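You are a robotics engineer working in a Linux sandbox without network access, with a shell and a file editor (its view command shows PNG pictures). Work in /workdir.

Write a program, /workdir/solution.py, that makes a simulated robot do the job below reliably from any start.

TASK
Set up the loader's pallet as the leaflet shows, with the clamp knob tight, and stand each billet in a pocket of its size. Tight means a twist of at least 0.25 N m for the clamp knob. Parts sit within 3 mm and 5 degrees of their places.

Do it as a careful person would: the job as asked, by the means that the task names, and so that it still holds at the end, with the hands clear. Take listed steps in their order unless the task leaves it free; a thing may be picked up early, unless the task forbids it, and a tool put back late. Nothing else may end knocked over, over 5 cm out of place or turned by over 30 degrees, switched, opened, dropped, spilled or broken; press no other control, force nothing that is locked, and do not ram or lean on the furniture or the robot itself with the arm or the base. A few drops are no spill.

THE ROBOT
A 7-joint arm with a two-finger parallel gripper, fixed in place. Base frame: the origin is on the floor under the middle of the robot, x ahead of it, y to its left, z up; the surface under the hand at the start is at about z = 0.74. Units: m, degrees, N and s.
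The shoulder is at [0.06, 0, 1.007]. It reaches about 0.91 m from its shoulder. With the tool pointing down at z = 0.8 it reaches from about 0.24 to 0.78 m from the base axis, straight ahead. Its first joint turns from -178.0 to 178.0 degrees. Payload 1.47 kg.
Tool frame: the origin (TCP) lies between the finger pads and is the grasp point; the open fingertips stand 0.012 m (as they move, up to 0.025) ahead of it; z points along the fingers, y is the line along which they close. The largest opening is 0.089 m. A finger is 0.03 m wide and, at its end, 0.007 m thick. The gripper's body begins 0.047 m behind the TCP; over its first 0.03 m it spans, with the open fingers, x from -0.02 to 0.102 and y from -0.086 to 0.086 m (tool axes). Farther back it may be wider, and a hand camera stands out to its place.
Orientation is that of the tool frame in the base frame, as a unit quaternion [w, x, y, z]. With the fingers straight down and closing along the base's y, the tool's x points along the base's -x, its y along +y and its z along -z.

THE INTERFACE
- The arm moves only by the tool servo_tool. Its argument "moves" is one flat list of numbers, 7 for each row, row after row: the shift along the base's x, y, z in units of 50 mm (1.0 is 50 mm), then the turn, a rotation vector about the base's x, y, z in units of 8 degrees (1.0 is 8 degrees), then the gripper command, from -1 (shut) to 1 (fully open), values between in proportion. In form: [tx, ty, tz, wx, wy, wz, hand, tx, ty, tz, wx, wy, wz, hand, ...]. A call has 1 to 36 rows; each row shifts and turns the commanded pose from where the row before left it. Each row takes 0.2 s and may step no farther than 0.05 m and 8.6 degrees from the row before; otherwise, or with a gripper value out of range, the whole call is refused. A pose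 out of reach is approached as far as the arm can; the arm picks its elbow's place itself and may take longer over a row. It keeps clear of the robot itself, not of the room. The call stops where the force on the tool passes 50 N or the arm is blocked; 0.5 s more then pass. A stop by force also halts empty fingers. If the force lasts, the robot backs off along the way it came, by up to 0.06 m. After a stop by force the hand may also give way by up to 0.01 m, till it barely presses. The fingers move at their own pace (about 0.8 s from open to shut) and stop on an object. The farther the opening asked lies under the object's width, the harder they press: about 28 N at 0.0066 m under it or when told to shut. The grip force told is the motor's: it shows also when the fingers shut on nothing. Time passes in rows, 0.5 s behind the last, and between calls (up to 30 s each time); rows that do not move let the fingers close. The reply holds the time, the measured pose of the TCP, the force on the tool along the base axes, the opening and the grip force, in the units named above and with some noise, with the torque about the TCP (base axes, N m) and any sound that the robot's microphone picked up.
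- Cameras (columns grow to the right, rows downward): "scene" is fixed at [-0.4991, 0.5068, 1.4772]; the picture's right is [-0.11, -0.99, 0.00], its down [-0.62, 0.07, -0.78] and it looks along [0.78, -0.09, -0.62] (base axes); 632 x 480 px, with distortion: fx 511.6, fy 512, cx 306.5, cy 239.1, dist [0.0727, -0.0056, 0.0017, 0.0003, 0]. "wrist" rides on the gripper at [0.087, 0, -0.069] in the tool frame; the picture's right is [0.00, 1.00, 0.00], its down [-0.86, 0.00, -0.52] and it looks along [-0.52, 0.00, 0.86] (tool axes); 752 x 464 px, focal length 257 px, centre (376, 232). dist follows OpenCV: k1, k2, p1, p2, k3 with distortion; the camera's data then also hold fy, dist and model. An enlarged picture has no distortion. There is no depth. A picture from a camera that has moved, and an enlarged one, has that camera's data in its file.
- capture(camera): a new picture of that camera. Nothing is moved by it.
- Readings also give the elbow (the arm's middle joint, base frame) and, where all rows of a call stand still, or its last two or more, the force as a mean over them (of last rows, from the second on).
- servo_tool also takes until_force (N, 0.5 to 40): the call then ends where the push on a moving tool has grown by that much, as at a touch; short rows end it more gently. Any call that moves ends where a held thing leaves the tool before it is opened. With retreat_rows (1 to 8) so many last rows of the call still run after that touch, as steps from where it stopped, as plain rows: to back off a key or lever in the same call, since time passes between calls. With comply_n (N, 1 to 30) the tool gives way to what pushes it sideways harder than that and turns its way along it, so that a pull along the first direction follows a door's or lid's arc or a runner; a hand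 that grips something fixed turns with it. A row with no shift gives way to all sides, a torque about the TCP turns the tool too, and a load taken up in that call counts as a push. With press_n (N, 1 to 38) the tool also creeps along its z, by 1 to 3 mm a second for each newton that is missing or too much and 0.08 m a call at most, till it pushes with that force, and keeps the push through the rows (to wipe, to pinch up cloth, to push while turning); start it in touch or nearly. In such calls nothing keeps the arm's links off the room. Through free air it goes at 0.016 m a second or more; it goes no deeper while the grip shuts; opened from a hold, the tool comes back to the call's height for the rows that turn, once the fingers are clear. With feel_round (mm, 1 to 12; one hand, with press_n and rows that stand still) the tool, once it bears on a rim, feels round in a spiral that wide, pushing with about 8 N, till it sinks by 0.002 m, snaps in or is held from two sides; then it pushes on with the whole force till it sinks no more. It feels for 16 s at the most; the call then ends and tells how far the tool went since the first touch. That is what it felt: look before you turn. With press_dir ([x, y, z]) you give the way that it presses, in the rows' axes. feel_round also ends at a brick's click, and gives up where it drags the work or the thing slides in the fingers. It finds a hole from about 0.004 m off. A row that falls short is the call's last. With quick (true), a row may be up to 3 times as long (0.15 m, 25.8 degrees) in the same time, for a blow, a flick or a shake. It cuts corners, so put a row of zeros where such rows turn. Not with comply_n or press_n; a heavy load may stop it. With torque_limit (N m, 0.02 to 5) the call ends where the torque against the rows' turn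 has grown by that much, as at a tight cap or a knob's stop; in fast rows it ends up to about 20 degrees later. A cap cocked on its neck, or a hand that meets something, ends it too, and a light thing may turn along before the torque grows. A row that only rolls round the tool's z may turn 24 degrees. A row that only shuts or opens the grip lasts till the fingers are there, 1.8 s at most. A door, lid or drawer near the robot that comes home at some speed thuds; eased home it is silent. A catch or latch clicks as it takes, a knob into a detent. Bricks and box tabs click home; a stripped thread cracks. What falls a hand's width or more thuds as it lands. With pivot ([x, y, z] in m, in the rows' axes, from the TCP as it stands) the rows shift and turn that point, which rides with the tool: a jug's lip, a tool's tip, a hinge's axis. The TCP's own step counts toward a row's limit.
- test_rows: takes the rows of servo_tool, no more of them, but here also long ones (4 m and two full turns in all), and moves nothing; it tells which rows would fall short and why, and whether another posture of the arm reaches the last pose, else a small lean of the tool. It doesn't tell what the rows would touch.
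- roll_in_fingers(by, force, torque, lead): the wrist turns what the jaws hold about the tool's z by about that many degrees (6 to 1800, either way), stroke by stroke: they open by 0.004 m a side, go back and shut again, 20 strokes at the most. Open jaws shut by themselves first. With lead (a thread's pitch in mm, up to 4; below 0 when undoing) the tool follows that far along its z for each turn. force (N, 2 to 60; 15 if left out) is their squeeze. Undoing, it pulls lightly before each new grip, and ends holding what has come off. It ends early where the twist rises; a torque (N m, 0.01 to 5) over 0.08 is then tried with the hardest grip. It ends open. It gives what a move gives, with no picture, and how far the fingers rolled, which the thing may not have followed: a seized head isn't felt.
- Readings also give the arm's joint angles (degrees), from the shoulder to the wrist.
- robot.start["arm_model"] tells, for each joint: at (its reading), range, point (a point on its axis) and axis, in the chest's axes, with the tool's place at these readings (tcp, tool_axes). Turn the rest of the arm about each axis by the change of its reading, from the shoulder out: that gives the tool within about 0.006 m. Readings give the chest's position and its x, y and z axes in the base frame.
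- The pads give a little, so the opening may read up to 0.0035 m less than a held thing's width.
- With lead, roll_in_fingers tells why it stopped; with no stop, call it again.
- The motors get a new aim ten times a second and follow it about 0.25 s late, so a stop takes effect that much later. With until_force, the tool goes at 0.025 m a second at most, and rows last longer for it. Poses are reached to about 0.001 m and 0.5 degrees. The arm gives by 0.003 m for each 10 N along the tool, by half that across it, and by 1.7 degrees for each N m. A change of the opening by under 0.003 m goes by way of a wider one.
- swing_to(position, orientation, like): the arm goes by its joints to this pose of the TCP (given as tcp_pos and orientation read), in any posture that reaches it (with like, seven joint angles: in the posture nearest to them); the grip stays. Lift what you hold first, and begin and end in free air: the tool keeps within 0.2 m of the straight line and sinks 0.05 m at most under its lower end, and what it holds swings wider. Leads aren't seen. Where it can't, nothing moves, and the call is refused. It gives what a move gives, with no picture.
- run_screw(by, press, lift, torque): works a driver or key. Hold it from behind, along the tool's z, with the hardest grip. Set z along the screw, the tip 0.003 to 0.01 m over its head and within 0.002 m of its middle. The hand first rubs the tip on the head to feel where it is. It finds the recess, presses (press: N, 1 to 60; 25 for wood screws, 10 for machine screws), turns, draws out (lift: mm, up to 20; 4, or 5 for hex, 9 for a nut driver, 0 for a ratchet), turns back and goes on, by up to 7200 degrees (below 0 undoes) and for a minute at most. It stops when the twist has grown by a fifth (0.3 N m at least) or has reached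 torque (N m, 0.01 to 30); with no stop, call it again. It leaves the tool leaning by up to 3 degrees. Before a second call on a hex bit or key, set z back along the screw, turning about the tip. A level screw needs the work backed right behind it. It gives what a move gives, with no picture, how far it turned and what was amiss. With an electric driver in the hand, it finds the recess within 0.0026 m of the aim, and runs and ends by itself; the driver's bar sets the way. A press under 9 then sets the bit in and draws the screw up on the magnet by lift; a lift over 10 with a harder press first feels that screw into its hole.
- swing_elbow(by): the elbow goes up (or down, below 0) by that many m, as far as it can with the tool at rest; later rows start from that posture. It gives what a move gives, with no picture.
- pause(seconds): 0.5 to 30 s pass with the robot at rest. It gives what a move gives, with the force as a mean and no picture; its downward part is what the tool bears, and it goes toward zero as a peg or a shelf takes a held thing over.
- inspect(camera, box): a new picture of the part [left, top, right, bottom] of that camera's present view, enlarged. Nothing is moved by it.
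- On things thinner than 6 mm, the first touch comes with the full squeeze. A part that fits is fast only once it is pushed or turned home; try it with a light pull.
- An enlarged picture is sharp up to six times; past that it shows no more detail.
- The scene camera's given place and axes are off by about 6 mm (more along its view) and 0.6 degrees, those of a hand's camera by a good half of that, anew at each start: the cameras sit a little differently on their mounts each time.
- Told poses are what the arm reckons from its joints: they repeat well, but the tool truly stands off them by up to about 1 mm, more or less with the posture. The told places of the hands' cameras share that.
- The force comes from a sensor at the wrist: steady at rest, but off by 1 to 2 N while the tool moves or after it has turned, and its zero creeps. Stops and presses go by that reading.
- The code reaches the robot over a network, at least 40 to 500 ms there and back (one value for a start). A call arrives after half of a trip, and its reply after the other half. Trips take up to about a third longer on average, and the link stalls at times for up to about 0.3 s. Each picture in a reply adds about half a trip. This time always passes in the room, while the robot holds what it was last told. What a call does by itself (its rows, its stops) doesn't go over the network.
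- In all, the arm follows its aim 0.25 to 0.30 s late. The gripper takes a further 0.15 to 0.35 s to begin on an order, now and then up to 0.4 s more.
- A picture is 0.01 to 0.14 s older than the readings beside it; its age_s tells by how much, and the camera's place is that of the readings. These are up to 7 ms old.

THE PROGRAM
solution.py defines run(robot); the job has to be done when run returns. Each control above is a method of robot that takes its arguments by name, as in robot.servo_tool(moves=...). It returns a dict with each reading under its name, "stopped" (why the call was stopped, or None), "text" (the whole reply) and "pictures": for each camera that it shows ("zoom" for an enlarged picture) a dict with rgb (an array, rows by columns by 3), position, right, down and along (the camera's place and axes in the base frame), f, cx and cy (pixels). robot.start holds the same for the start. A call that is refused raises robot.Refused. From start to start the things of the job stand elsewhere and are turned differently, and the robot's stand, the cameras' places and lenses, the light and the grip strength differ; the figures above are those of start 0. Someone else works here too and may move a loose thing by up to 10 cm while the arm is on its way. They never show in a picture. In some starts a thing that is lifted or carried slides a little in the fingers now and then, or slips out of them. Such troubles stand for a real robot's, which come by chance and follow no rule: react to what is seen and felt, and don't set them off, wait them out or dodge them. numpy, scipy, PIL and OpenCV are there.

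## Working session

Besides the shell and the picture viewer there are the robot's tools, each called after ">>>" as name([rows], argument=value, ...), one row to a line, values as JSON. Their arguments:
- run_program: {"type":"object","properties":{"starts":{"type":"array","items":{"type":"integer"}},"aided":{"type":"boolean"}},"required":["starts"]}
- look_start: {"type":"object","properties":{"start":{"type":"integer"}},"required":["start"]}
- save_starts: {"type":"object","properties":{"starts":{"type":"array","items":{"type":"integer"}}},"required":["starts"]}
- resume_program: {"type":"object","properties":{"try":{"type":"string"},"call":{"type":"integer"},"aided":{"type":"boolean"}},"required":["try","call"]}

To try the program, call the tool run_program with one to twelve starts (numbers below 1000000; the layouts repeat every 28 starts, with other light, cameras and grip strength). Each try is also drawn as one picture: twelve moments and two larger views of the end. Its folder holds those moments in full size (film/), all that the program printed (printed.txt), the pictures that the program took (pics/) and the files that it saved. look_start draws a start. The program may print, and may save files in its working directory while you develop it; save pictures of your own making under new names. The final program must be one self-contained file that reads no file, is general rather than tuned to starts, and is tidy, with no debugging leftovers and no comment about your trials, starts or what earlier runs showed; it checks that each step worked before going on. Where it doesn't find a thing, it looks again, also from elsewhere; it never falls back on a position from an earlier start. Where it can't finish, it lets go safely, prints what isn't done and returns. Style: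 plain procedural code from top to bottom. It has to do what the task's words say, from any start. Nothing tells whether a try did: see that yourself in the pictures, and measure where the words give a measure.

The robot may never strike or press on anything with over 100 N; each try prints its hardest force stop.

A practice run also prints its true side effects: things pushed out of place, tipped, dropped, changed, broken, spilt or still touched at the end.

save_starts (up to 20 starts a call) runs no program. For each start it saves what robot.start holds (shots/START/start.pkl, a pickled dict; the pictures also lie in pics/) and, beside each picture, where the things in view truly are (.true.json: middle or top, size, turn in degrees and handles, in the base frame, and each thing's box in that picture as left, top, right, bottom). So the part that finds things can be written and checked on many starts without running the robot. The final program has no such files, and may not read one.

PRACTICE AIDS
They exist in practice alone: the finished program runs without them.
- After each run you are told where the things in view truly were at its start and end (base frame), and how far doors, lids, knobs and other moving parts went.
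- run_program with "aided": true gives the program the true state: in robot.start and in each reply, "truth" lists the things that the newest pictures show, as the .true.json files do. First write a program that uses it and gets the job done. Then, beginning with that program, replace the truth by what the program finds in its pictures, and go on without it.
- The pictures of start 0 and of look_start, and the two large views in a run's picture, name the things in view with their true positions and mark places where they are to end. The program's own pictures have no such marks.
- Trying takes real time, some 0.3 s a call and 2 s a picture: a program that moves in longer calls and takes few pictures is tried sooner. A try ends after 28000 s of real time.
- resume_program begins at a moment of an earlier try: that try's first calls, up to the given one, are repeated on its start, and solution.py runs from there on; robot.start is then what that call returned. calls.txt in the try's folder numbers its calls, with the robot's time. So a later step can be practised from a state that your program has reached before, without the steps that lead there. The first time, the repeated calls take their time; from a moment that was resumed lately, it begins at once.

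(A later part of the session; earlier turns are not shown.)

View /workdir/view/m_scene_0.jpg

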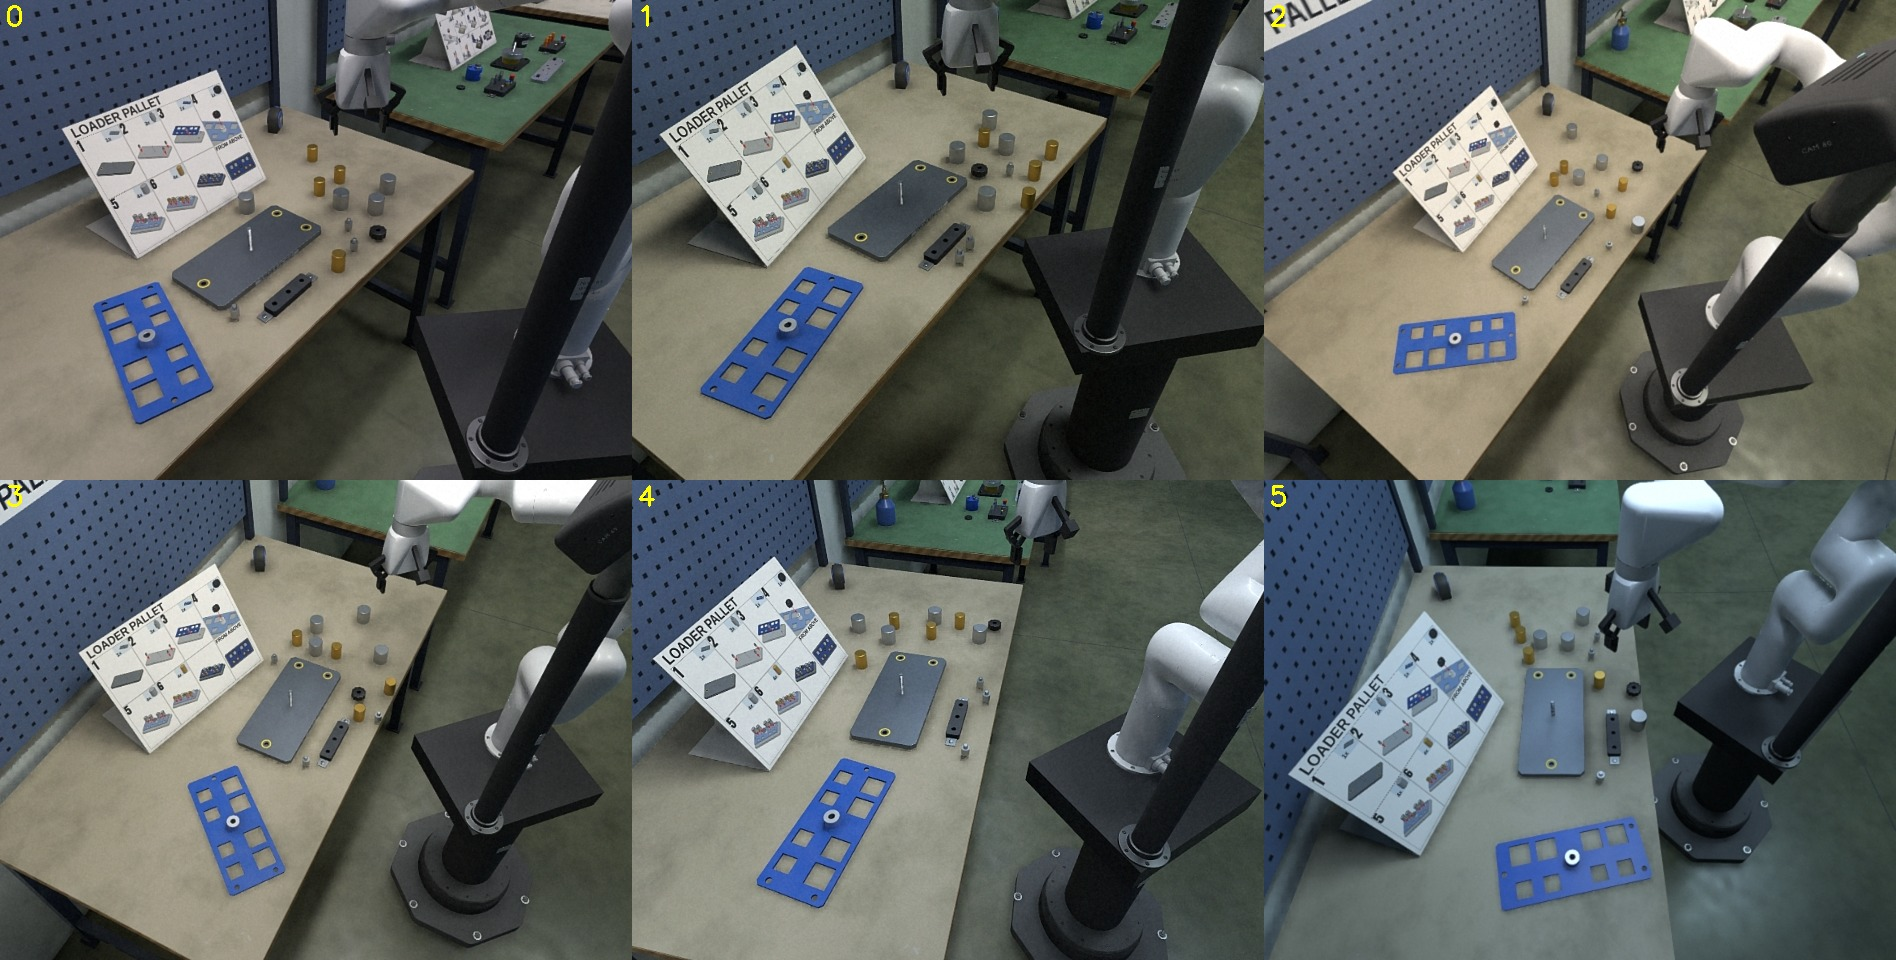

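View /workdir/view/m_scene_6.jpg

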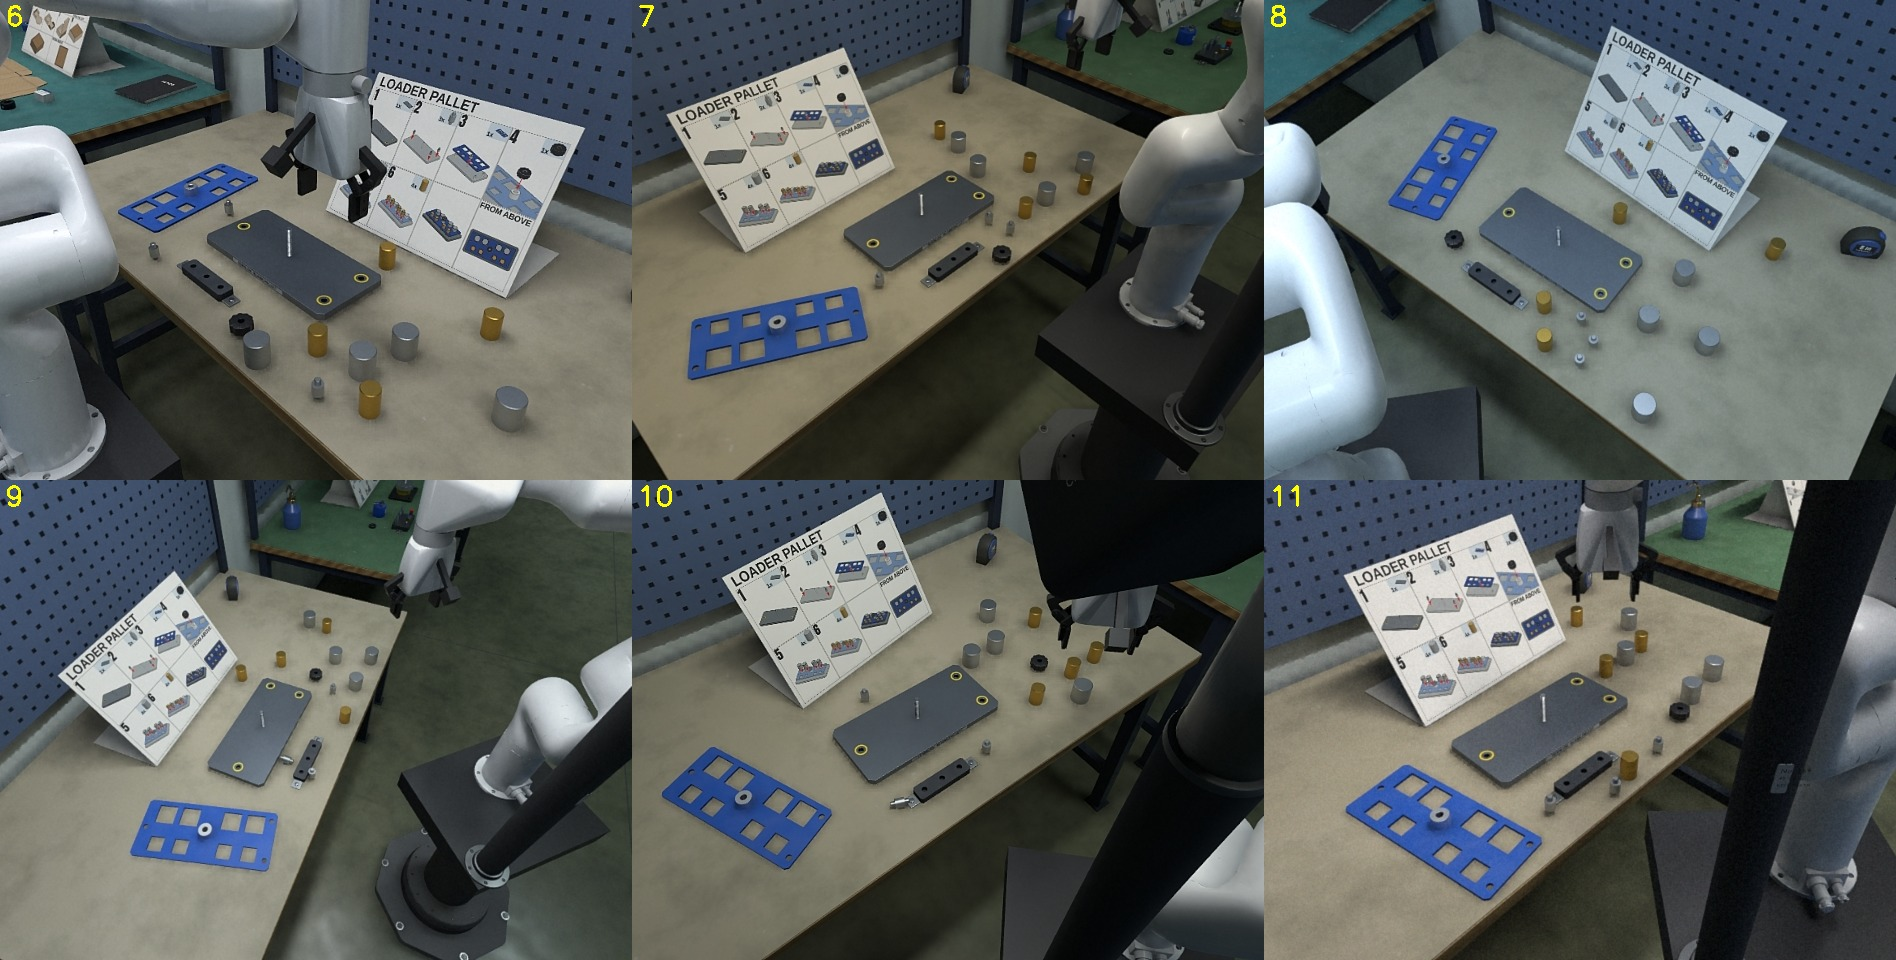

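View /workdir/view/m_scene_12.jpg

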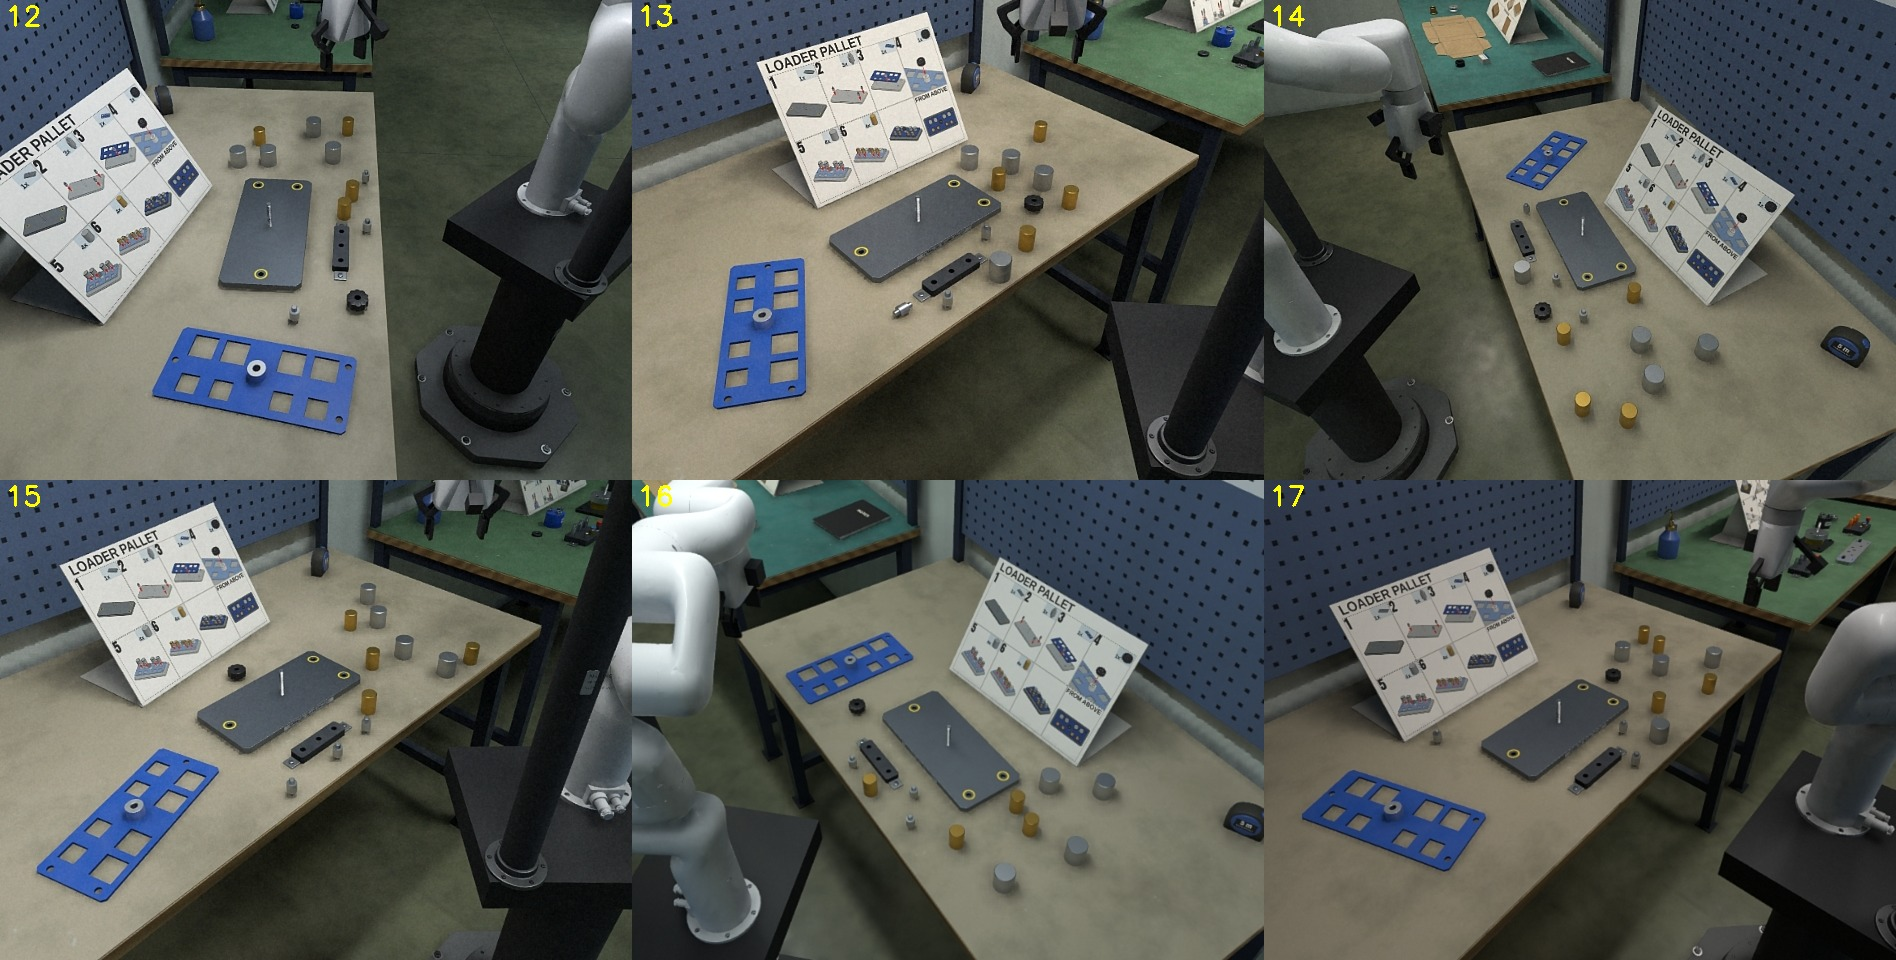

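View /workdir/view/m_scene_18.jpg

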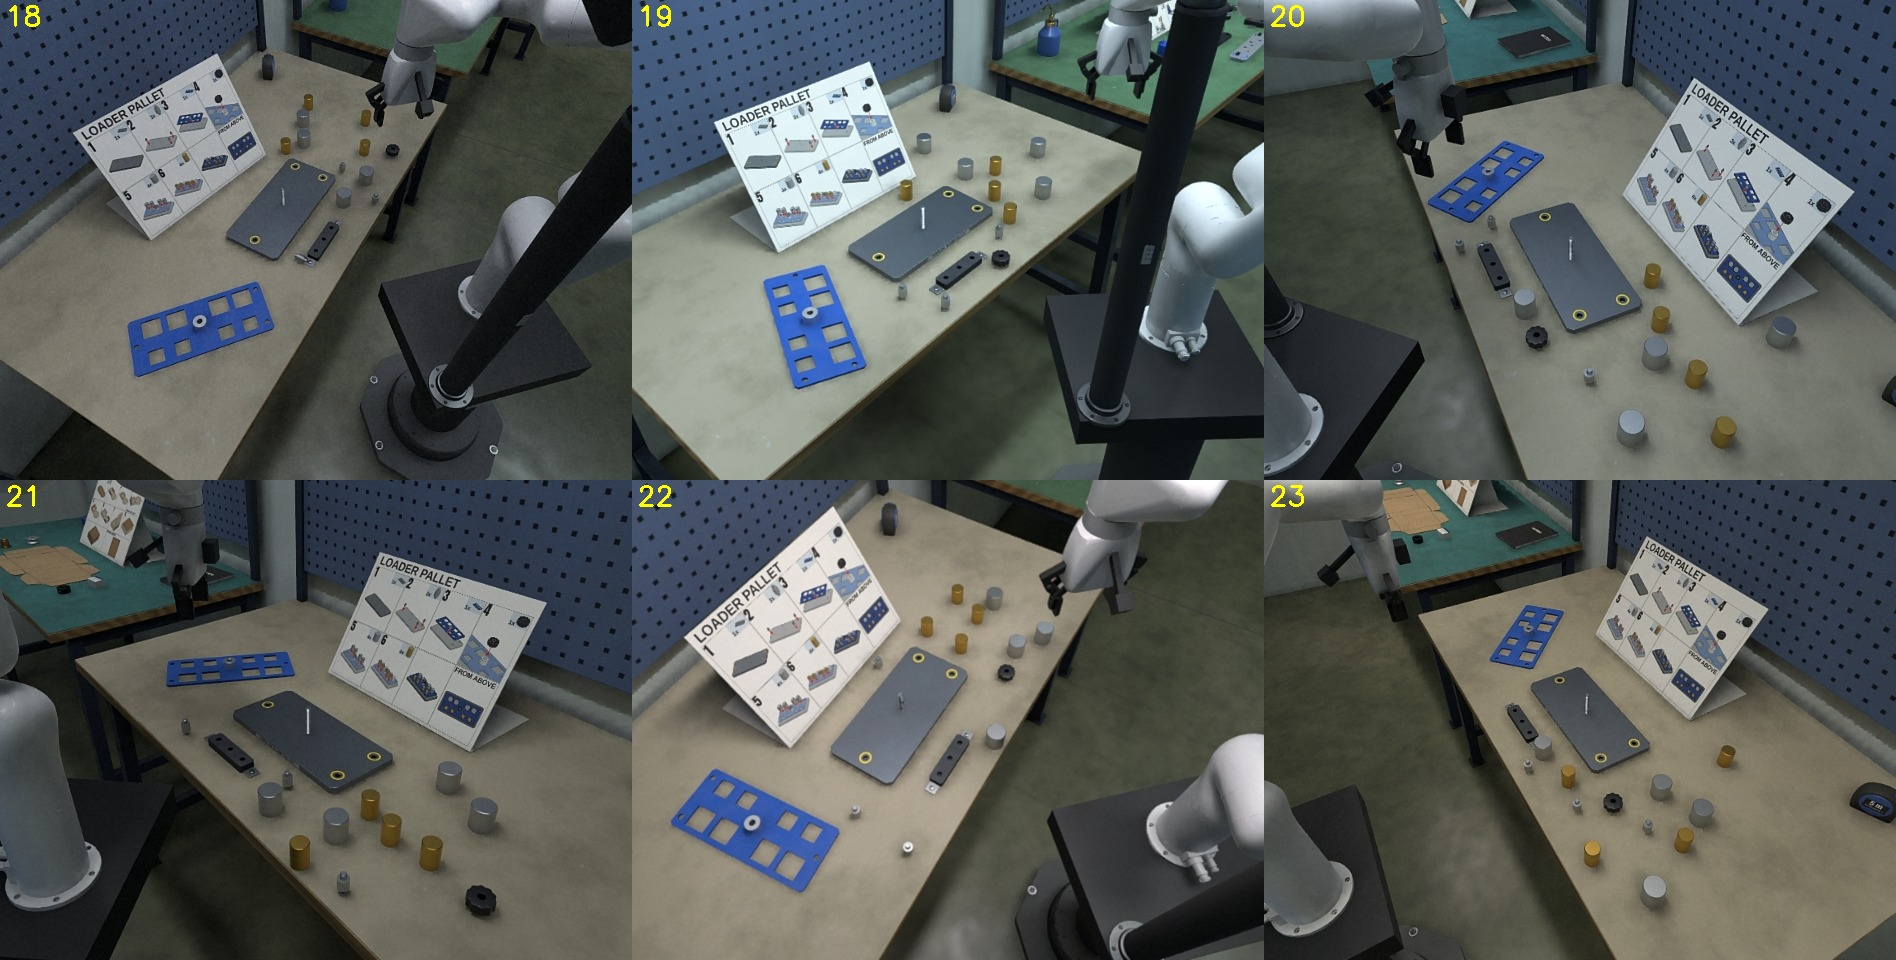

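View /workdir/view/m_scene_24.jpg

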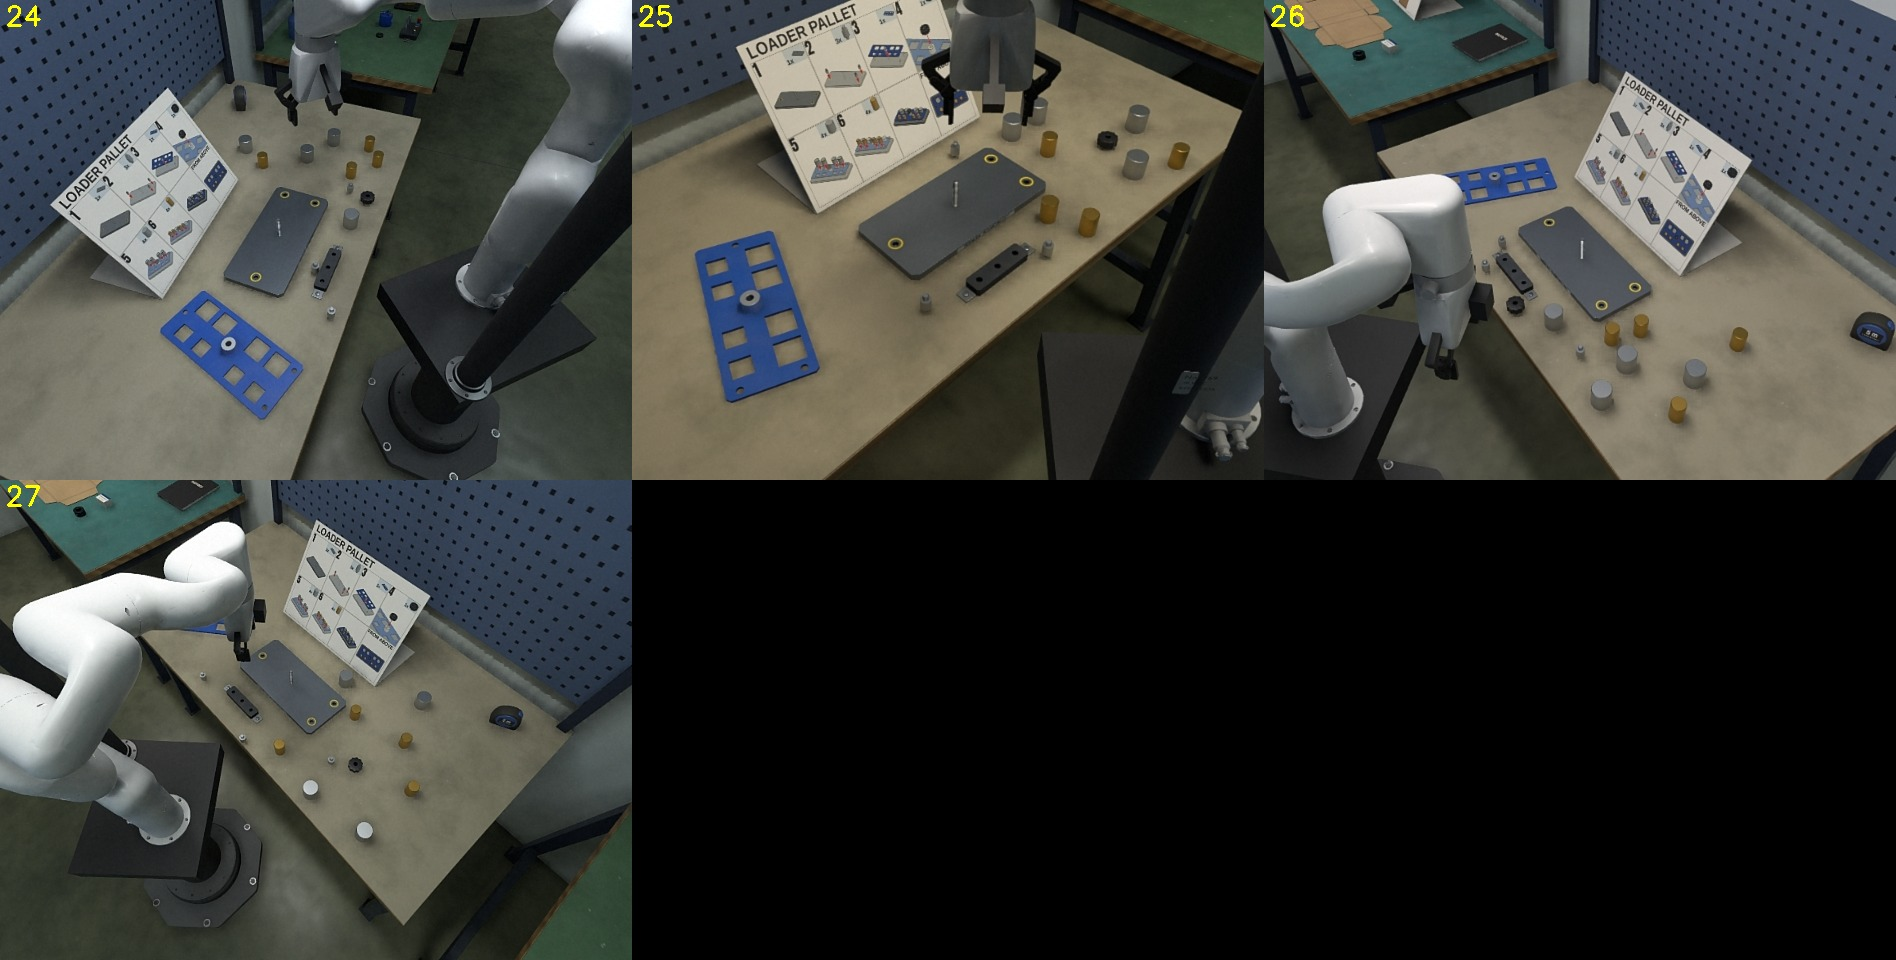

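```bash
cd /workdir; python3 - <<'E'
import json,pickle,numpy as np
for s in range(28):
    T={}
    for c in ['scene','wrist']:
        for t in json.load(open(f'/workdir/shots/{s}/pics/000_{c}.true.json'))['things']:
            T[(t['name'],tuple(t['centre']))]=t
    for t in T.values():
        if t['name']!='leaflet' and (t['tilt']!=0 or abs(t['foot_top_z'][0]-0.74)>0.0015 or set(t)-{'name','centre','size','yaw','tilt','foot_top_z','box'}): print(s,t)
E
cat > solution.py <<'E'
import numpy as np
def run(robot):
    print(robot.start.get('truth'))
    robot.inspect(camera='scene', box=[120,10,350,215])
    robot.inspect(camera='scene', box=[130,40,240,130])
    robot.inspect(camera='scene', box=[220,20,330,110])
    robot.inspect(camera='scene', box=[150,110,260,200])
    robot.inspect(camera='scene', box=[240,80,350,170])
    robot.inspect(camera='scene', box=[250,240,370,330])
E
```

```text
9 {'name': 'support post', 'centre': [0.301, 0.469, 0.749], 'size': [0.018, 0.018, 0.036], 'yaw': -45.0, 'tilt': 90, 'foot_top_z': [0.738, 0.759], 'box': [614, 82, 637, 108]}
10 {'name': 'support post', 'centre': [0.219, 0.422, 0.749], 'size': [0.018, 0.018, 0.036], 'yaw': 22.0, 'tilt': 90, 'foot_top_z': [0.736, 0.761], 'box': [607, 20, 646, 45]}
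13 {'name': 'support post', 'centre': [0.119, 0.571, 0.749], 'size': [0.018, 0.018, 0.036], 'yaw': 42.0, 'tilt': 90, 'foot_top_z': [0.738, 0.759]}
18 {'name': 'support post', 'centre': [0.277, 0.384, 0.749], 'size': [0.018, 0.018, 0.036], 'yaw': 133.0, 'tilt': 90, 'foot_top_z': [0.737, 0.761], 'box': [609, 10, 637, 48]}
```

>>> run_program(starts=[13], aided=true)

```text
start 13: the program ran to its end; ended at 0 s after 6 calls; force stops 0; side effects: none; picture: runs/004_start13/film.png
truly, at the start (base frame, m): support post middle [0.137, 0.495, 0.758], turned -171.0 degrees; support post middle [0.119, 0.571, 0.749], turned 42.0 degrees; support post middle [0.318, 0.429, 0.758], turned -23.0 degrees; grid plate middle [0.08, 0.795, 0.752], turned -167.0 degrees; steel billet middle [0.573, 0.464, 0.762], turned 155.0 degrees; steel billet middle [0.501, 0.306, 0.762], turned 11.0 degrees; steel billet middle [0.216, 0.405, 0.762], turned -32.0 degrees; steel billet middle [0.562, 0.373, 0.762], turned -94.0 degrees; brass billet middle [0.493, 0.401, 0.762], turned 172.0 degrees; brass billet middle [0.698, 0.297, 0.762], turned -147.0 degrees; brass billet middle [0.298, 0.353, 0.762], turned 17.0 degrees; brass billet middle [0.433, 0.257, 0.762], turned -146.0 degrees; clamp knob middle [0.422, 0.33, 0.751], turned 108.0 degrees; pallet base middle [0.35, 0.562, 0.777], turned -45.0 degrees
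truly, at the end (base frame, m): support post middle [0.137, 0.495, 0.758], turned -171.0 degrees; support post middle [0.119, 0.571, 0.749], turned 42.0 degrees; support post middle [0.318, 0.429, 0.758], turned -23.0 degrees; grid plate middle [0.08, 0.795, 0.752], turned -167.0 degrees; steel billet middle [0.573, 0.464, 0.762], turned 155.0 degrees; steel billet middle [0.501, 0.306, 0.762], turned 11.0 degrees; steel billet middle [0.216, 0.405, 0.762], turned -32.0 degrees; steel billet middle [0.562, 0.373, 0.762], turned -94.0 degrees; brass billet middle [0.493, 0.401, 0.762], turned 172.0 degrees; brass billet middle [0.698, 0.297, 0.762], turned -147.0 degrees; brass billet middle [0.298, 0.353, 0.762], turned 17.0 degrees; brass billet middle [0.433, 0.257, 0.762], turned -146.0 degrees; clamp knob middle [0.422, 0.33, 0.751], turned 108.0 degrees; pallet base middle [0.35, 0.562, 0.777], turned -45.0 degrees
[{'name': 'support post', 'centre': [0.137, 0.495, 0.758], 'size': [0.018, 0.018, 0.036], 'yaw': -171.0, 'tilt': 0, 'foot_top_z': [0.74, 0.776]}, {'name': 'support post', 'centre': [0.119, 0.571, 0.749], 'size': [0.018, 0.018, 0.036], 'yaw': 42.0, 'tilt': 90, 'foot_top_z': [0.738, 0.759]}, {'name': 'support post', 'centre': [0.318, 0.429, 0.758], 'size': [0.018, 0.018, 0.036], 'yaw': -23.0, 'tilt': 0, 'foot_top_z': [0.74, 0.776]}, {'name': 'grid plate', 'centre': [0.08, 0.795, 0.752], 'size': [0.302, 0.13, 0.025], 'yaw': -167.0, 'tilt': 0, 'foot_top_z': [0.74, 0.765]}, {'name': 'steel billet', 'centre': [0.573, 0.464, 0.762], 'size': [0.04, 0.04, 0.045], 'yaw': 155.0, 'tilt': 0, 'foot_top_z': [0.74, 0.785]}, {'name': 'steel billet', 'centre': [0.501, 0.306, 0.762], 'size': [0.04, 0.04, 0.045], 'yaw': 11.0, 'tilt': 0, 'foot_top_z': [0.74, 0.785]}, {'name':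 'steel billet', 'centre': [0.216, 0.405, 0.762], 'size': [0.04, 0.04, 0.045], 'yaw': -32.0, 'tilt': 0, 'foot_top_z': [0.74, 0.785]}, {'name': 'steel billet', 'centre': [0.562, 0.373, 0.762], 'size': [0.04, 0.04, 0.045], 'yaw': -94.0, 'tilt': 0, 'foot_top_z': [0.74, 0.785]}, {'name': 'brass billet', 'centre': [0.493, 0.401, 0.762], 'size': [0.03, 0.03, 0.045], 'yaw': 172.0, 'tilt': 0, 'foot_top_z': [0.74, 0.785]}, {'name': 'brass billet', 'centre': [0.698, 0.297, 0.762], 'size': [0.03, 0.03, 0.045], 'yaw': -147.0, 'tilt': 0, 'foot_top_z': [0.74, 0.785]}, {'name': 'brass billet', 'centre': [0.298, 0.353, 0.762], 'size': [0.03, 0.03, 0.045], 'yaw': 17.0, 'tilt': 0, 'foot_top_z': [0.74, 0.785]}, {'name': 'brass billet', 'centre': [0.433, 0.257, 0.762], 'size': [0.03, 0.03, 0.045], 'yaw': -146.0, 'tilt': 0, 'foot_top_z': [0.74, 0.785]}, {'name': 'clamp knob', 'centre': [0.422, 0.33, 0.751], 'size': [0.04, 0.04, 0.022], 'yaw': 108.0, 'tilt': 0, 'foot_top_z': [0.74, 0.762]}, {'name': 'pallet base', 'centre': [0.35, 0.562, 0.777], 'size': [0.33, 0.156, 0.075], 'yaw': -45.0, 'tilt': 0, 'foot_top_z': [0.74, 0.815]}]
```

```bash
cd /workdir; ls -R runs/004_start13; cat runs/004_start13/calls.txt; cat runs/004_start13/pics/001*.json; python3 -c "
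import cv2,glob
for f in sorted(glob.glob('runs/004_start13/pics/*.png')): print(f,cv2.imread(f).shape)"
```

```text
runs/004_start13:
calls.txt
film
film.png
pics
printed.txt
solution.py

runs/004_start13/film:
00_0s.png
01_0s.png
02_0s.png
03_0s.png
04_0s.png
05_0s.png
06_0s.png
07_0s.png
08_0s.png
09_0s.png
10_0s.png
11_0s.png

runs/004_start13/pics:
000_scene.json
000_scene.png
000_wrist.json
000_wrist.png
001_zoom.json
001_zoom.png
002_zoom.json
002_zoom.png
003_zoom.json
003_zoom.png
004_zoom.json
004_zoom.png
005_zoom.json
005_zoom.png
006_zoom.json
006_zoom.png
1 0.1 s inspect
2 0.1 s inspect
3 0.2 s inspect
4 0.3 s inspect
5 0.3 s inspect
6 0.4 s inspect
{"position": [-0.5647, 0.4758, 1.4893], "right": [0.0572, -0.9984, 0.0], "down": [-0.6498, -0.0373, -0.7592], "along": [0.758, 0.0435, -0.6508], "f": 1396.2, "cx": 483.2, "cy": 535.5, "age_s": 0.047}runs/004_start13/pics/000_scene.png (480, 632, 3)
runs/004_start13/pics/000_wrist.png (464, 752, 3)
runs/004_start13/pics/001_zoom.png (479, 632, 3)
runs/004_start13/pics/002_zoom.png (479, 632, 3)
runs/004_start13/pics/003_zoom.png (479, 632, 3)
runs/004_start13/pics/004_zoom.png (479, 632, 3)
runs/004_start13/pics/005_zoom.png (479, 632, 3)
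runs/004_start13/pics/006_zoom.png (479, 632, 3)
```

```bash
cd /workdir; cat > dev/tile.py <<'E'
import sys,cv2,numpy as np
out,cols=sys.argv[1],int(sys.argv[2]); fs=sys.argv[3:]
ims=[cv2.imread(f) for f in fs]
h=max(i.shape[0] for i in ims); w=max(i.shape[1] for i in ims)
rows=(len(ims)+cols-1)//cols
M=np.zeros((rows*h,cols*w,3),np.uint8)
for k,(i,f) in enumerate(zip(ims,fs)):
    y,x=k//cols*h,k%cols*w
    M[y:y+i.shape[0],x:x+i.shape[1]]=i
    cv2.putText(M,f.split('/')[-1][:-4],(x+4,y+16),0,0.5,(0,255,255),1)
cv2.imwrite(out,M,[1,92])
E
python3 dev/tile.py view/a.jpg 3 runs/004_start13/pics/*zoom.png
```

```text
(no output)
```

View /workdir/view/a.jpg

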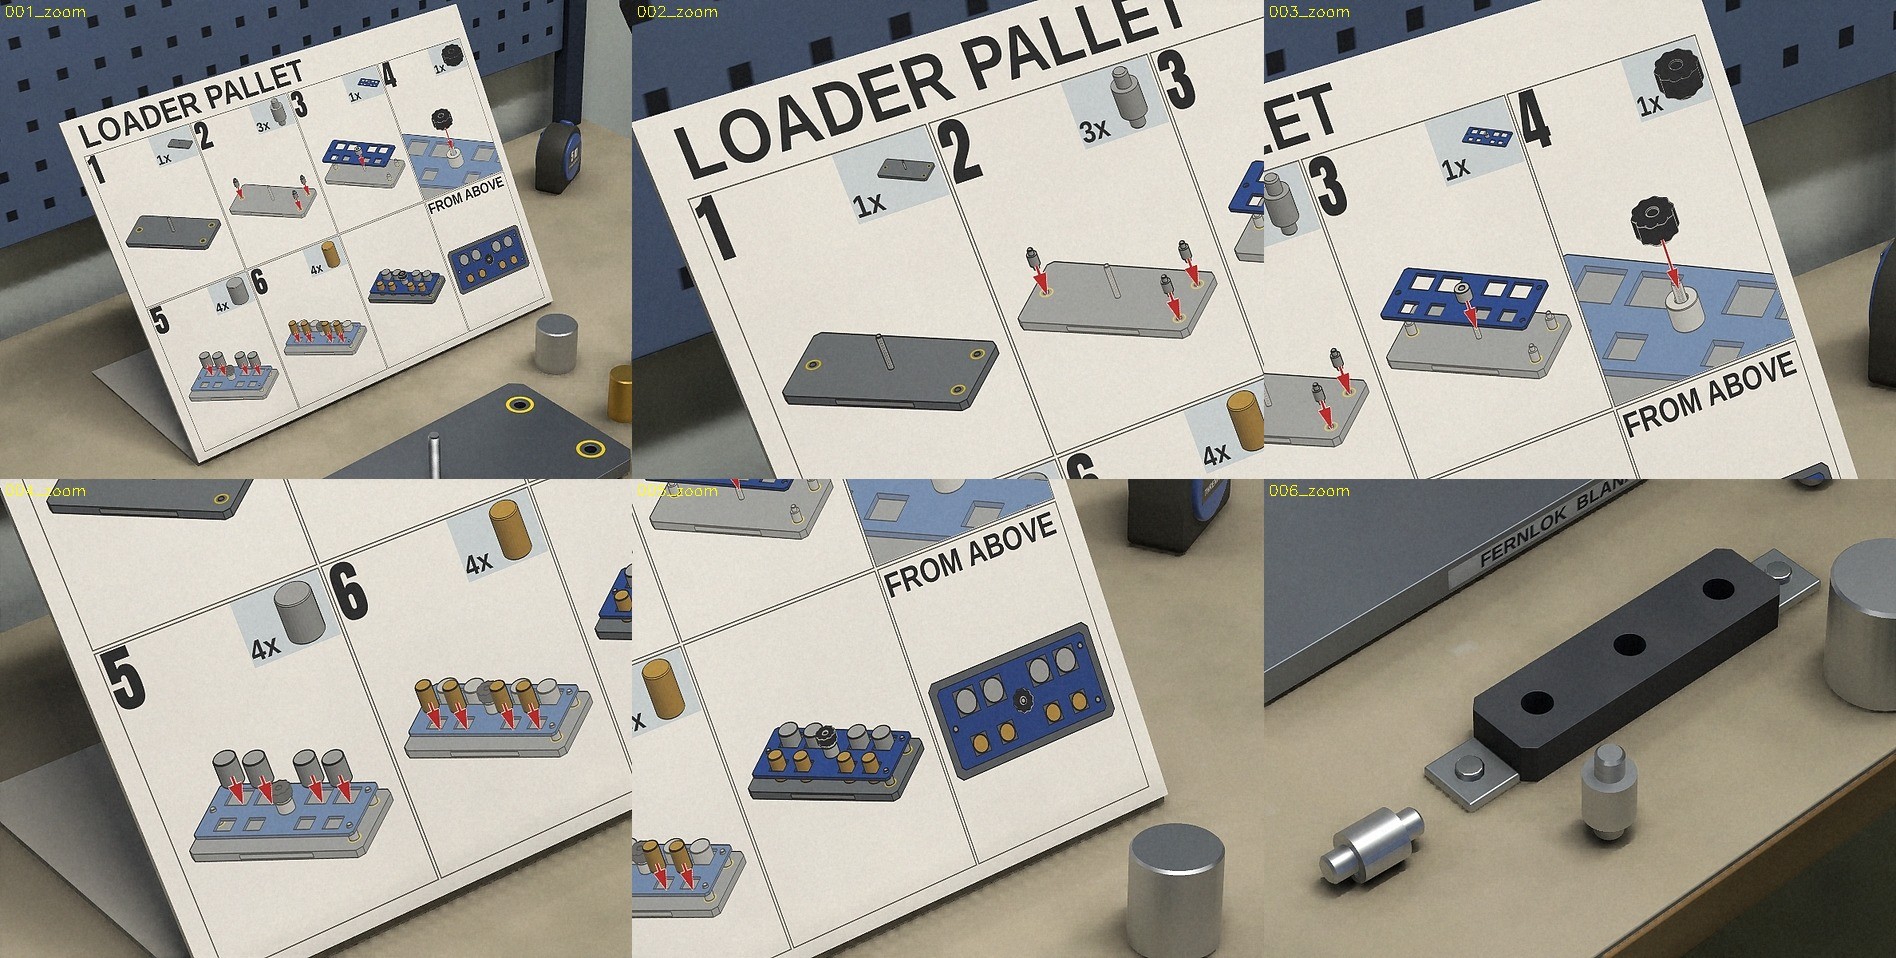

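```bash
cd /workdir; python3 - <<'E'
import pickle,numpy as np
from scipy.spatial.transform import Rotation as Rot
np.set_printoptions(precision=4,suppress=True)
for s in range(0,28,2):
    d=pickle.load(open(f'shots/{s}/start.pkl','rb'))
    w=d['pictures']['wrist']; q=d['orientation']; R=Rot.from_quat(q[1:]+q[:1]).as_matrix()
    print(s,R.T@(w['position']-d['tcp_pos']),R.T@w['along'],w['f'],w['cx'],w['cy'],w.get('dist'),w['rgb'].shape,d['pictures']['scene']['rgb'].shape,d['pictures']['scene'].get('model'),d['arm_model']['point'][0],d['chest position'],d['joint angles'])
E
cat > solution.py <<'E'
import numpy as np, time, os, sys
from scipy.spatial.transform import Rotation as Rot
np.set_printoptions(precision=4,suppress=True)
def pose(r):
    q=r['orientation']
    return np.array(r['tcp_pos']),Rot.from_quat([q[1],q[2],q[3],q[0]]).as_matrix()
def down(az,tilt=0):
    # fingers down, hand camera on the side opposite to azimuth az
    R=Rot.from_euler('z',az,degrees=True)*Rot.from_euler('y',-tilt,degrees=True)*Rot.from_euler('y',180,degrees=True)
    return R.as_matrix()
def run(robot):
    print(os.getcwd(),os.path.exists('/workdir/dev'),sys.version)
    S={'r':robot.start}
    def go(p,R,g=1,**k):
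        p0,R0=pose(S['r'])
        d=np.array(p)-p0; w=Rot.from_matrix(R@R0.T).as_rotvec(degrees=True)
        n=int(max(1,np.ceil(np.linalg.norm(d)/0.04),np.ceil(np.linalg.norm(w)/8)))
        t=time.time()
        r=robot.servo_tool(moves=[float(x) for x in list(d/n/0.05)+list(w/n/8)+[g]]*n,**k)
        S['r']=r
        p1,R1=pose(r)
        print('go',r['t'],n,(p1-p)*1000,Rot.from_matrix(R1@R.T).as_rotvec(degrees=True),r['stopped'],list(r['pictures']),round(time.time()-t,2))
        return r
    def zoom(P,size):
        r=robot.capture(camera='wrist'); c=r['pictures']['wrist']
        d=np.array(P)-c['position']; z=d@c['along']
        u=c['cx']+c['f']*(d@c['right'])/z; v=c['cy']+c['f']*(d@c['down'])/z
        h=size/2*c['f']/z
        r=robot.inspect(camera='wrist',box=[int(u-h*1.62),int(v-h),int(u+h*1.62),int(v+h)])
    def over(P,h,az,size):
        R=down(az,31)
        R=down(az,-31)
        go(np.array(P)+[0,0,h]-R@[0.087,0,-0.069],R)
        zoom(P,size)
    r=go([0.35,0.45,1.0],down(45))
    print(r['text']); print({k:v for k,v in r.items() if k not in('pictures','text','truth')})
    print(robot.test_rows(moves=[8,0,-4,0,0,0,1]))
    over([0.35,0.562,0.755],0.27,45,0.22)
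    over([0.422,0.33,0.762],0.2,45,0.08)
    over([0.119,0.571,0.749],0.2,80,0.08)
    over([0.08,0.795,0.745],0.27,85,0.25)
E
```

```text
0 [ 0.087   0.0003 -0.0699] [-0.5176 -0.0001  0.8557] 257.1 376.0 232.0 None (464, 752, 3) (480, 632, 3) radial [0.06, 0.0, 0.0] [0.0001, -0.0, 1.0071] [37.3, -0.5, 0.7, 109.5, 0.0, 71.0, -142.0]
2 [ 0.0869  0.0005 -0.0699] [-0.5185  0.001   0.8551] 257.1 376.0 232.0 None (464, 752, 3) (480, 632, 3) radial [0.06, 0.0, 0.0] [-0.0001, 0.0001, 1.0071] [66.9, -35.7, -33.6, 122.7, -18.8, 88.3, -140.9]
4 [ 0.0861 -0.0003 -0.0699] [-0.5177  0.0017  0.8555] 257.1 376.0 232.0 None (464, 752, 3) (480, 632, 3) radial [0.06, 0.0, 0.0] [-0.0001, -0.0, 1.0072] [82.8, -42.2, -58.2, 117.9, -34.8, 88.0, -145.8]
6 [ 0.0863  0.0003 -0.0701] [-0.5183  0.0006  0.8552] 257.1 376.0 232.0 None (464, 752, 3) (480, 632, 3) radial [0.06, 0.0, 0.0] [-0.0, -0.0002, 1.0069] [-101.5, -50.3, 65.0, 122.9, 44.3, 85.9, 128.3]
8 [ 0.0866 -0.0004 -0.0699] [-0.5159 -0.0012  0.8567] 257.1 376.0 232.0 None (464, 752, 3) (480, 632, 3) radial [0.06, 0.0, 0.0] [-0.0001, -0.0001, 1.0069] [104.1, -11.5, 1.5, 125.7, 0.3, 65.8, -74.5]
10 [ 0.0874  0.0001 -0.07  ] [-0.5177  0.0002  0.8555] 257.1 376.0 232.0 None (464, 752, 3) (480, 632, 3) radial [0.06, 0.0, 0.0] [0.0001, 0.0001, 1.007] [62.5, -36.4, -28.2, 128.1, -16.4, 85.1, -139.4]
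12 [ 0.0866 -0.0006 -0.0698] [-0.5188 -0.0001  0.8548] 257.1 376.0 232.0 None (464, 752, 3) (480, 632, 3) radial [0.06, 0.0, 0.0] [-0.0001, -0.0, 1.007] [25.4, 1.0, 5.0, 109.7, -0.1, 69.3, -149.6]
14 [ 0.0877 -0.0004 -0.0699] [-0.5169 -0.0008  0.8561] 257.1 376.0 232.0 None (464, 752, 3) (480, 632, 3) radial [0.06, 0.0, 0.0] [0.0001, -0.0002, 1.0069] [71.7, -23.5, 0.0, 135.2, 0.0, 68.3, -108.2]
16 [ 0.0867 -0.0004 -0.07  ] [-0.5172 -0.0006  0.8559] 257.1 376.0 232.0 None (464, 752, 3) (480, 632, 3) radial [0.06, 0.0, 0.0] [-0.0, -0.0, 1.0069] [98.5, -11.6, 0.5, 110.7, 0.1, 80.9, -81.1]
18 [ 0.0869 -0.0003 -0.07  ] [-0.5164 -0.0011  0.8564] 257.1 376.0 232.0 None (464, 752, 3) (480, 632, 3) radial [0.06, 0.0, 0.0] [0.0002, -0.0001, 1.0071] [70.8, -30.1, -42.2, 127.3, -20.3, 76.8, -142.4]
20 [ 0.0863  0.0003 -0.0699] [-0.5179 -0.0009  0.8554] 257.1 376.0 232.0 None (464, 752, 3) (480, 632, 3) radial [0.06, 0.0, 0.0] [0.0, 0.0, 1.0071] [75.9, -15.2, -0.2, 121.5, 0.0, 73.7, -104.3]
22 [ 0.0871  0.0002 -0.0702] [-0.5164  0.0005  0.8563] 257.1 376.0 232.0 None (464, 752, 3) (480, 632, 3) radial [0.06, 0.0, 0.0] [0.0001, -0.0001, 1.0069] [73.4, -31.0, -37.9, 121.3, -18.6, 84.3, -138.4]
24 [ 0.0869 -0.     -0.0703] [-0.5178 -0.0006  0.8555] 257.1 376.0 232.0 None (464, 752, 3) (480, 632, 3) radial [0.06, 0.0, 0.0] [-0.0001, 0.0, 1.007] [33.1, -1.0, 0.3, 106.3, 0.0, 74.6, -146.6]
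26 [ 0.0869  0.0005 -0.0701] [-0.5164  0.0013  0.8564] 257.1 376.0 232.0 None (464, 752, 3) (480, 632, 3) radial [0.06, 0.0, 0.0] [0.0001, -0.0002, 1.0067] [69.6, -58.9, -43.1, 124.4, -37.0, 103.0, -145.7]
```

>>> run_program(starts=[13], aided=true)

```text
start 13: the program crashed; ended at 9 s after 14 calls; force stops 0; side effects: none; picture: runs/005_start13/film.png
truly, at the start (base frame, m): support post middle [0.137, 0.495, 0.758], turned -171.0 degrees; support post middle [0.119, 0.571, 0.749], turned 42.0 degrees; support post middle [0.318, 0.429, 0.758], turned -23.0 degrees; grid plate middle [0.08, 0.795, 0.752], turned -167.0 degrees; steel billet middle [0.573, 0.464, 0.762], turned 155.0 degrees; steel billet middle [0.501, 0.306, 0.762], turned 11.0 degrees; steel billet middle [0.216, 0.405, 0.762], turned -32.0 degrees; steel billet middle [0.562, 0.373, 0.762], turned -94.0 degrees; brass billet middle [0.493, 0.401, 0.762], turned 172.0 degrees; brass billet middle [0.698, 0.297, 0.762], turned -147.0 degrees; brass billet middle [0.298, 0.353, 0.762], turned 17.0 degrees; brass billet middle [0.433, 0.257, 0.762], turned -146.0 degrees; clamp knob middle [0.422, 0.33, 0.751], turned 108.0 degrees; pallet base middle [0.35, 0.562, 0.777], turned -45.0 degrees
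truly, at the end (base frame, m): support post middle [0.137, 0.495, 0.758], turned -171.0 degrees; support post middle [0.119, 0.571, 0.749], turned 42.0 degrees; support post middle [0.318, 0.429, 0.758], turned -23.0 degrees; grid plate middle [0.08, 0.795, 0.752], turned -167.0 degrees; steel billet middle [0.573, 0.464, 0.762], turned 155.0 degrees; steel billet middle [0.501, 0.306, 0.762], turned 11.0 degrees; steel billet middle [0.216, 0.405, 0.762], turned -32.0 degrees; steel billet middle [0.562, 0.373, 0.762], turned -94.0 degrees; brass billet middle [0.493, 0.401, 0.762], turned 172.0 degrees; brass billet middle [0.698, 0.297, 0.762], turned -147.0 degrees; brass billet middle [0.298, 0.353, 0.762], turned 17.0 degrees; brass billet middle [0.433, 0.257, 0.762], turned -146.0 degrees; clamp knob middle [0.422, 0.33, 0.751], turned 108.0 degrees; pallet base middle [0.35, 0.562, 0.777], turned -45.0 degrees; leaflet middle [0.607, 0.687, 0.873], turned -46.0 degrees
.762], 'size': [0.04, 0.04, 0.045], 'yaw': 11.0, 'tilt': 0, 'foot_top_z': [0.74, 0.785]}, {'name': 'steel billet', 'centre': [0.216, 0.405, 0.762], 'size': [0.04, 0.04, 0.045], 'yaw': -32.0, 'tilt': 0, 'foot_top_z': [0.74, 0.785]}, {'name': 'steel billet', 'centre': [0.562, 0.373, 0.762], 'size': [0.04, 0.04, 0.045], 'yaw': -94.0, 'tilt': 0, 'foot_top_z': [0.74, 0.785]}, {'name': 'brass billet', 'centre': [0.493, 0.401, 0.762], 'size': [0.03, 0.03, 0.045], 'yaw': 172.0, 'tilt': 0, 'foot_top_z': [0.74, 0.785]}, {'name': 'brass billet', 'centre': [0.698, 0.297, 0.762], 'size': [0.03, 0.03, 0.045], 'yaw': -147.0, 'tilt': 0, 'foot_top_z': [0.74, 0.785]}, {'name': 'brass billet', 'centre': [0.298, 0.353, 0.762], 'size': [0.03, 0.03, 0.045], 'yaw': 17.0, 'tilt': 0, 'foot_top_z': [0.74, 0.785]}, {'name':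 'brass billet', 'centre': [0.433, 0.257, 0.762], 'size': [0.03, 0.03, 0.045], 'yaw': -146.0, 'tilt': 0, 'foot_top_z': [0.74, 0.785]}, {'name': 'clamp knob', 'centre': [0.422, 0.33, 0.751], 'size': [0.04, 0.04, 0.022], 'yaw': 108.0, 'tilt': 0, 'foot_top_z': [0.74, 0.762]}, {'name': 'pallet base', 'centre': [0.35, 0.562, 0.777], 'size': [0.33, 0.156, 0.075], 'yaw': -45.0, 'tilt': 0, 'foot_top_z': [0.74, 0.815]}, {'name': 'leaflet', 'centre': [0.607, 0.687, 0.873], 'size': [0.42, 0.193, 0.265], 'yaw': -46.0, 'tilt': 0, 'foot_top_z': [0.74, 1.005]}], 'pictures': {}}
go 3.3 5 [-12.6026 -57.6026  31.0529] [ 8.8628 -9.0139  0.0557] None [] 0.99
go 5.5 6 [ 0.7974 -0.4026 -0.1471] [ 0.0686 -0.0695  0.0386] None [] 1.03
go 8.4 11 [ 47.9215 -40.4429   1.9529] [ 0.0096 -0.2383 -5.4589] None [] 1.44
go 9.3 8 [  90.8978 -264.7874  -64.4471] [  0.0407  -0.2603 -10.5257] None [] 0.48
Traceback (most recent call last):
  File "solution.py", line 41, in run
    over([0.08,0.795,0.745],0.27,85,0.25)
    ~~~~^^^^^^^^^^^^^^^^^^^^^^^^^^^^^^^^^
  File "solution.py", line 34, in over
    zoom(P,size)
    ~~~~^^^^^^^^
  File "solution.py", line 29, in zoom
    r=robot.inspect(camera='wrist',box=[int(u-h*1.62),int(v-h),int(u+h*1.62),int(v+h)])
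Refused: 817 is not a number from 0 to 752
```

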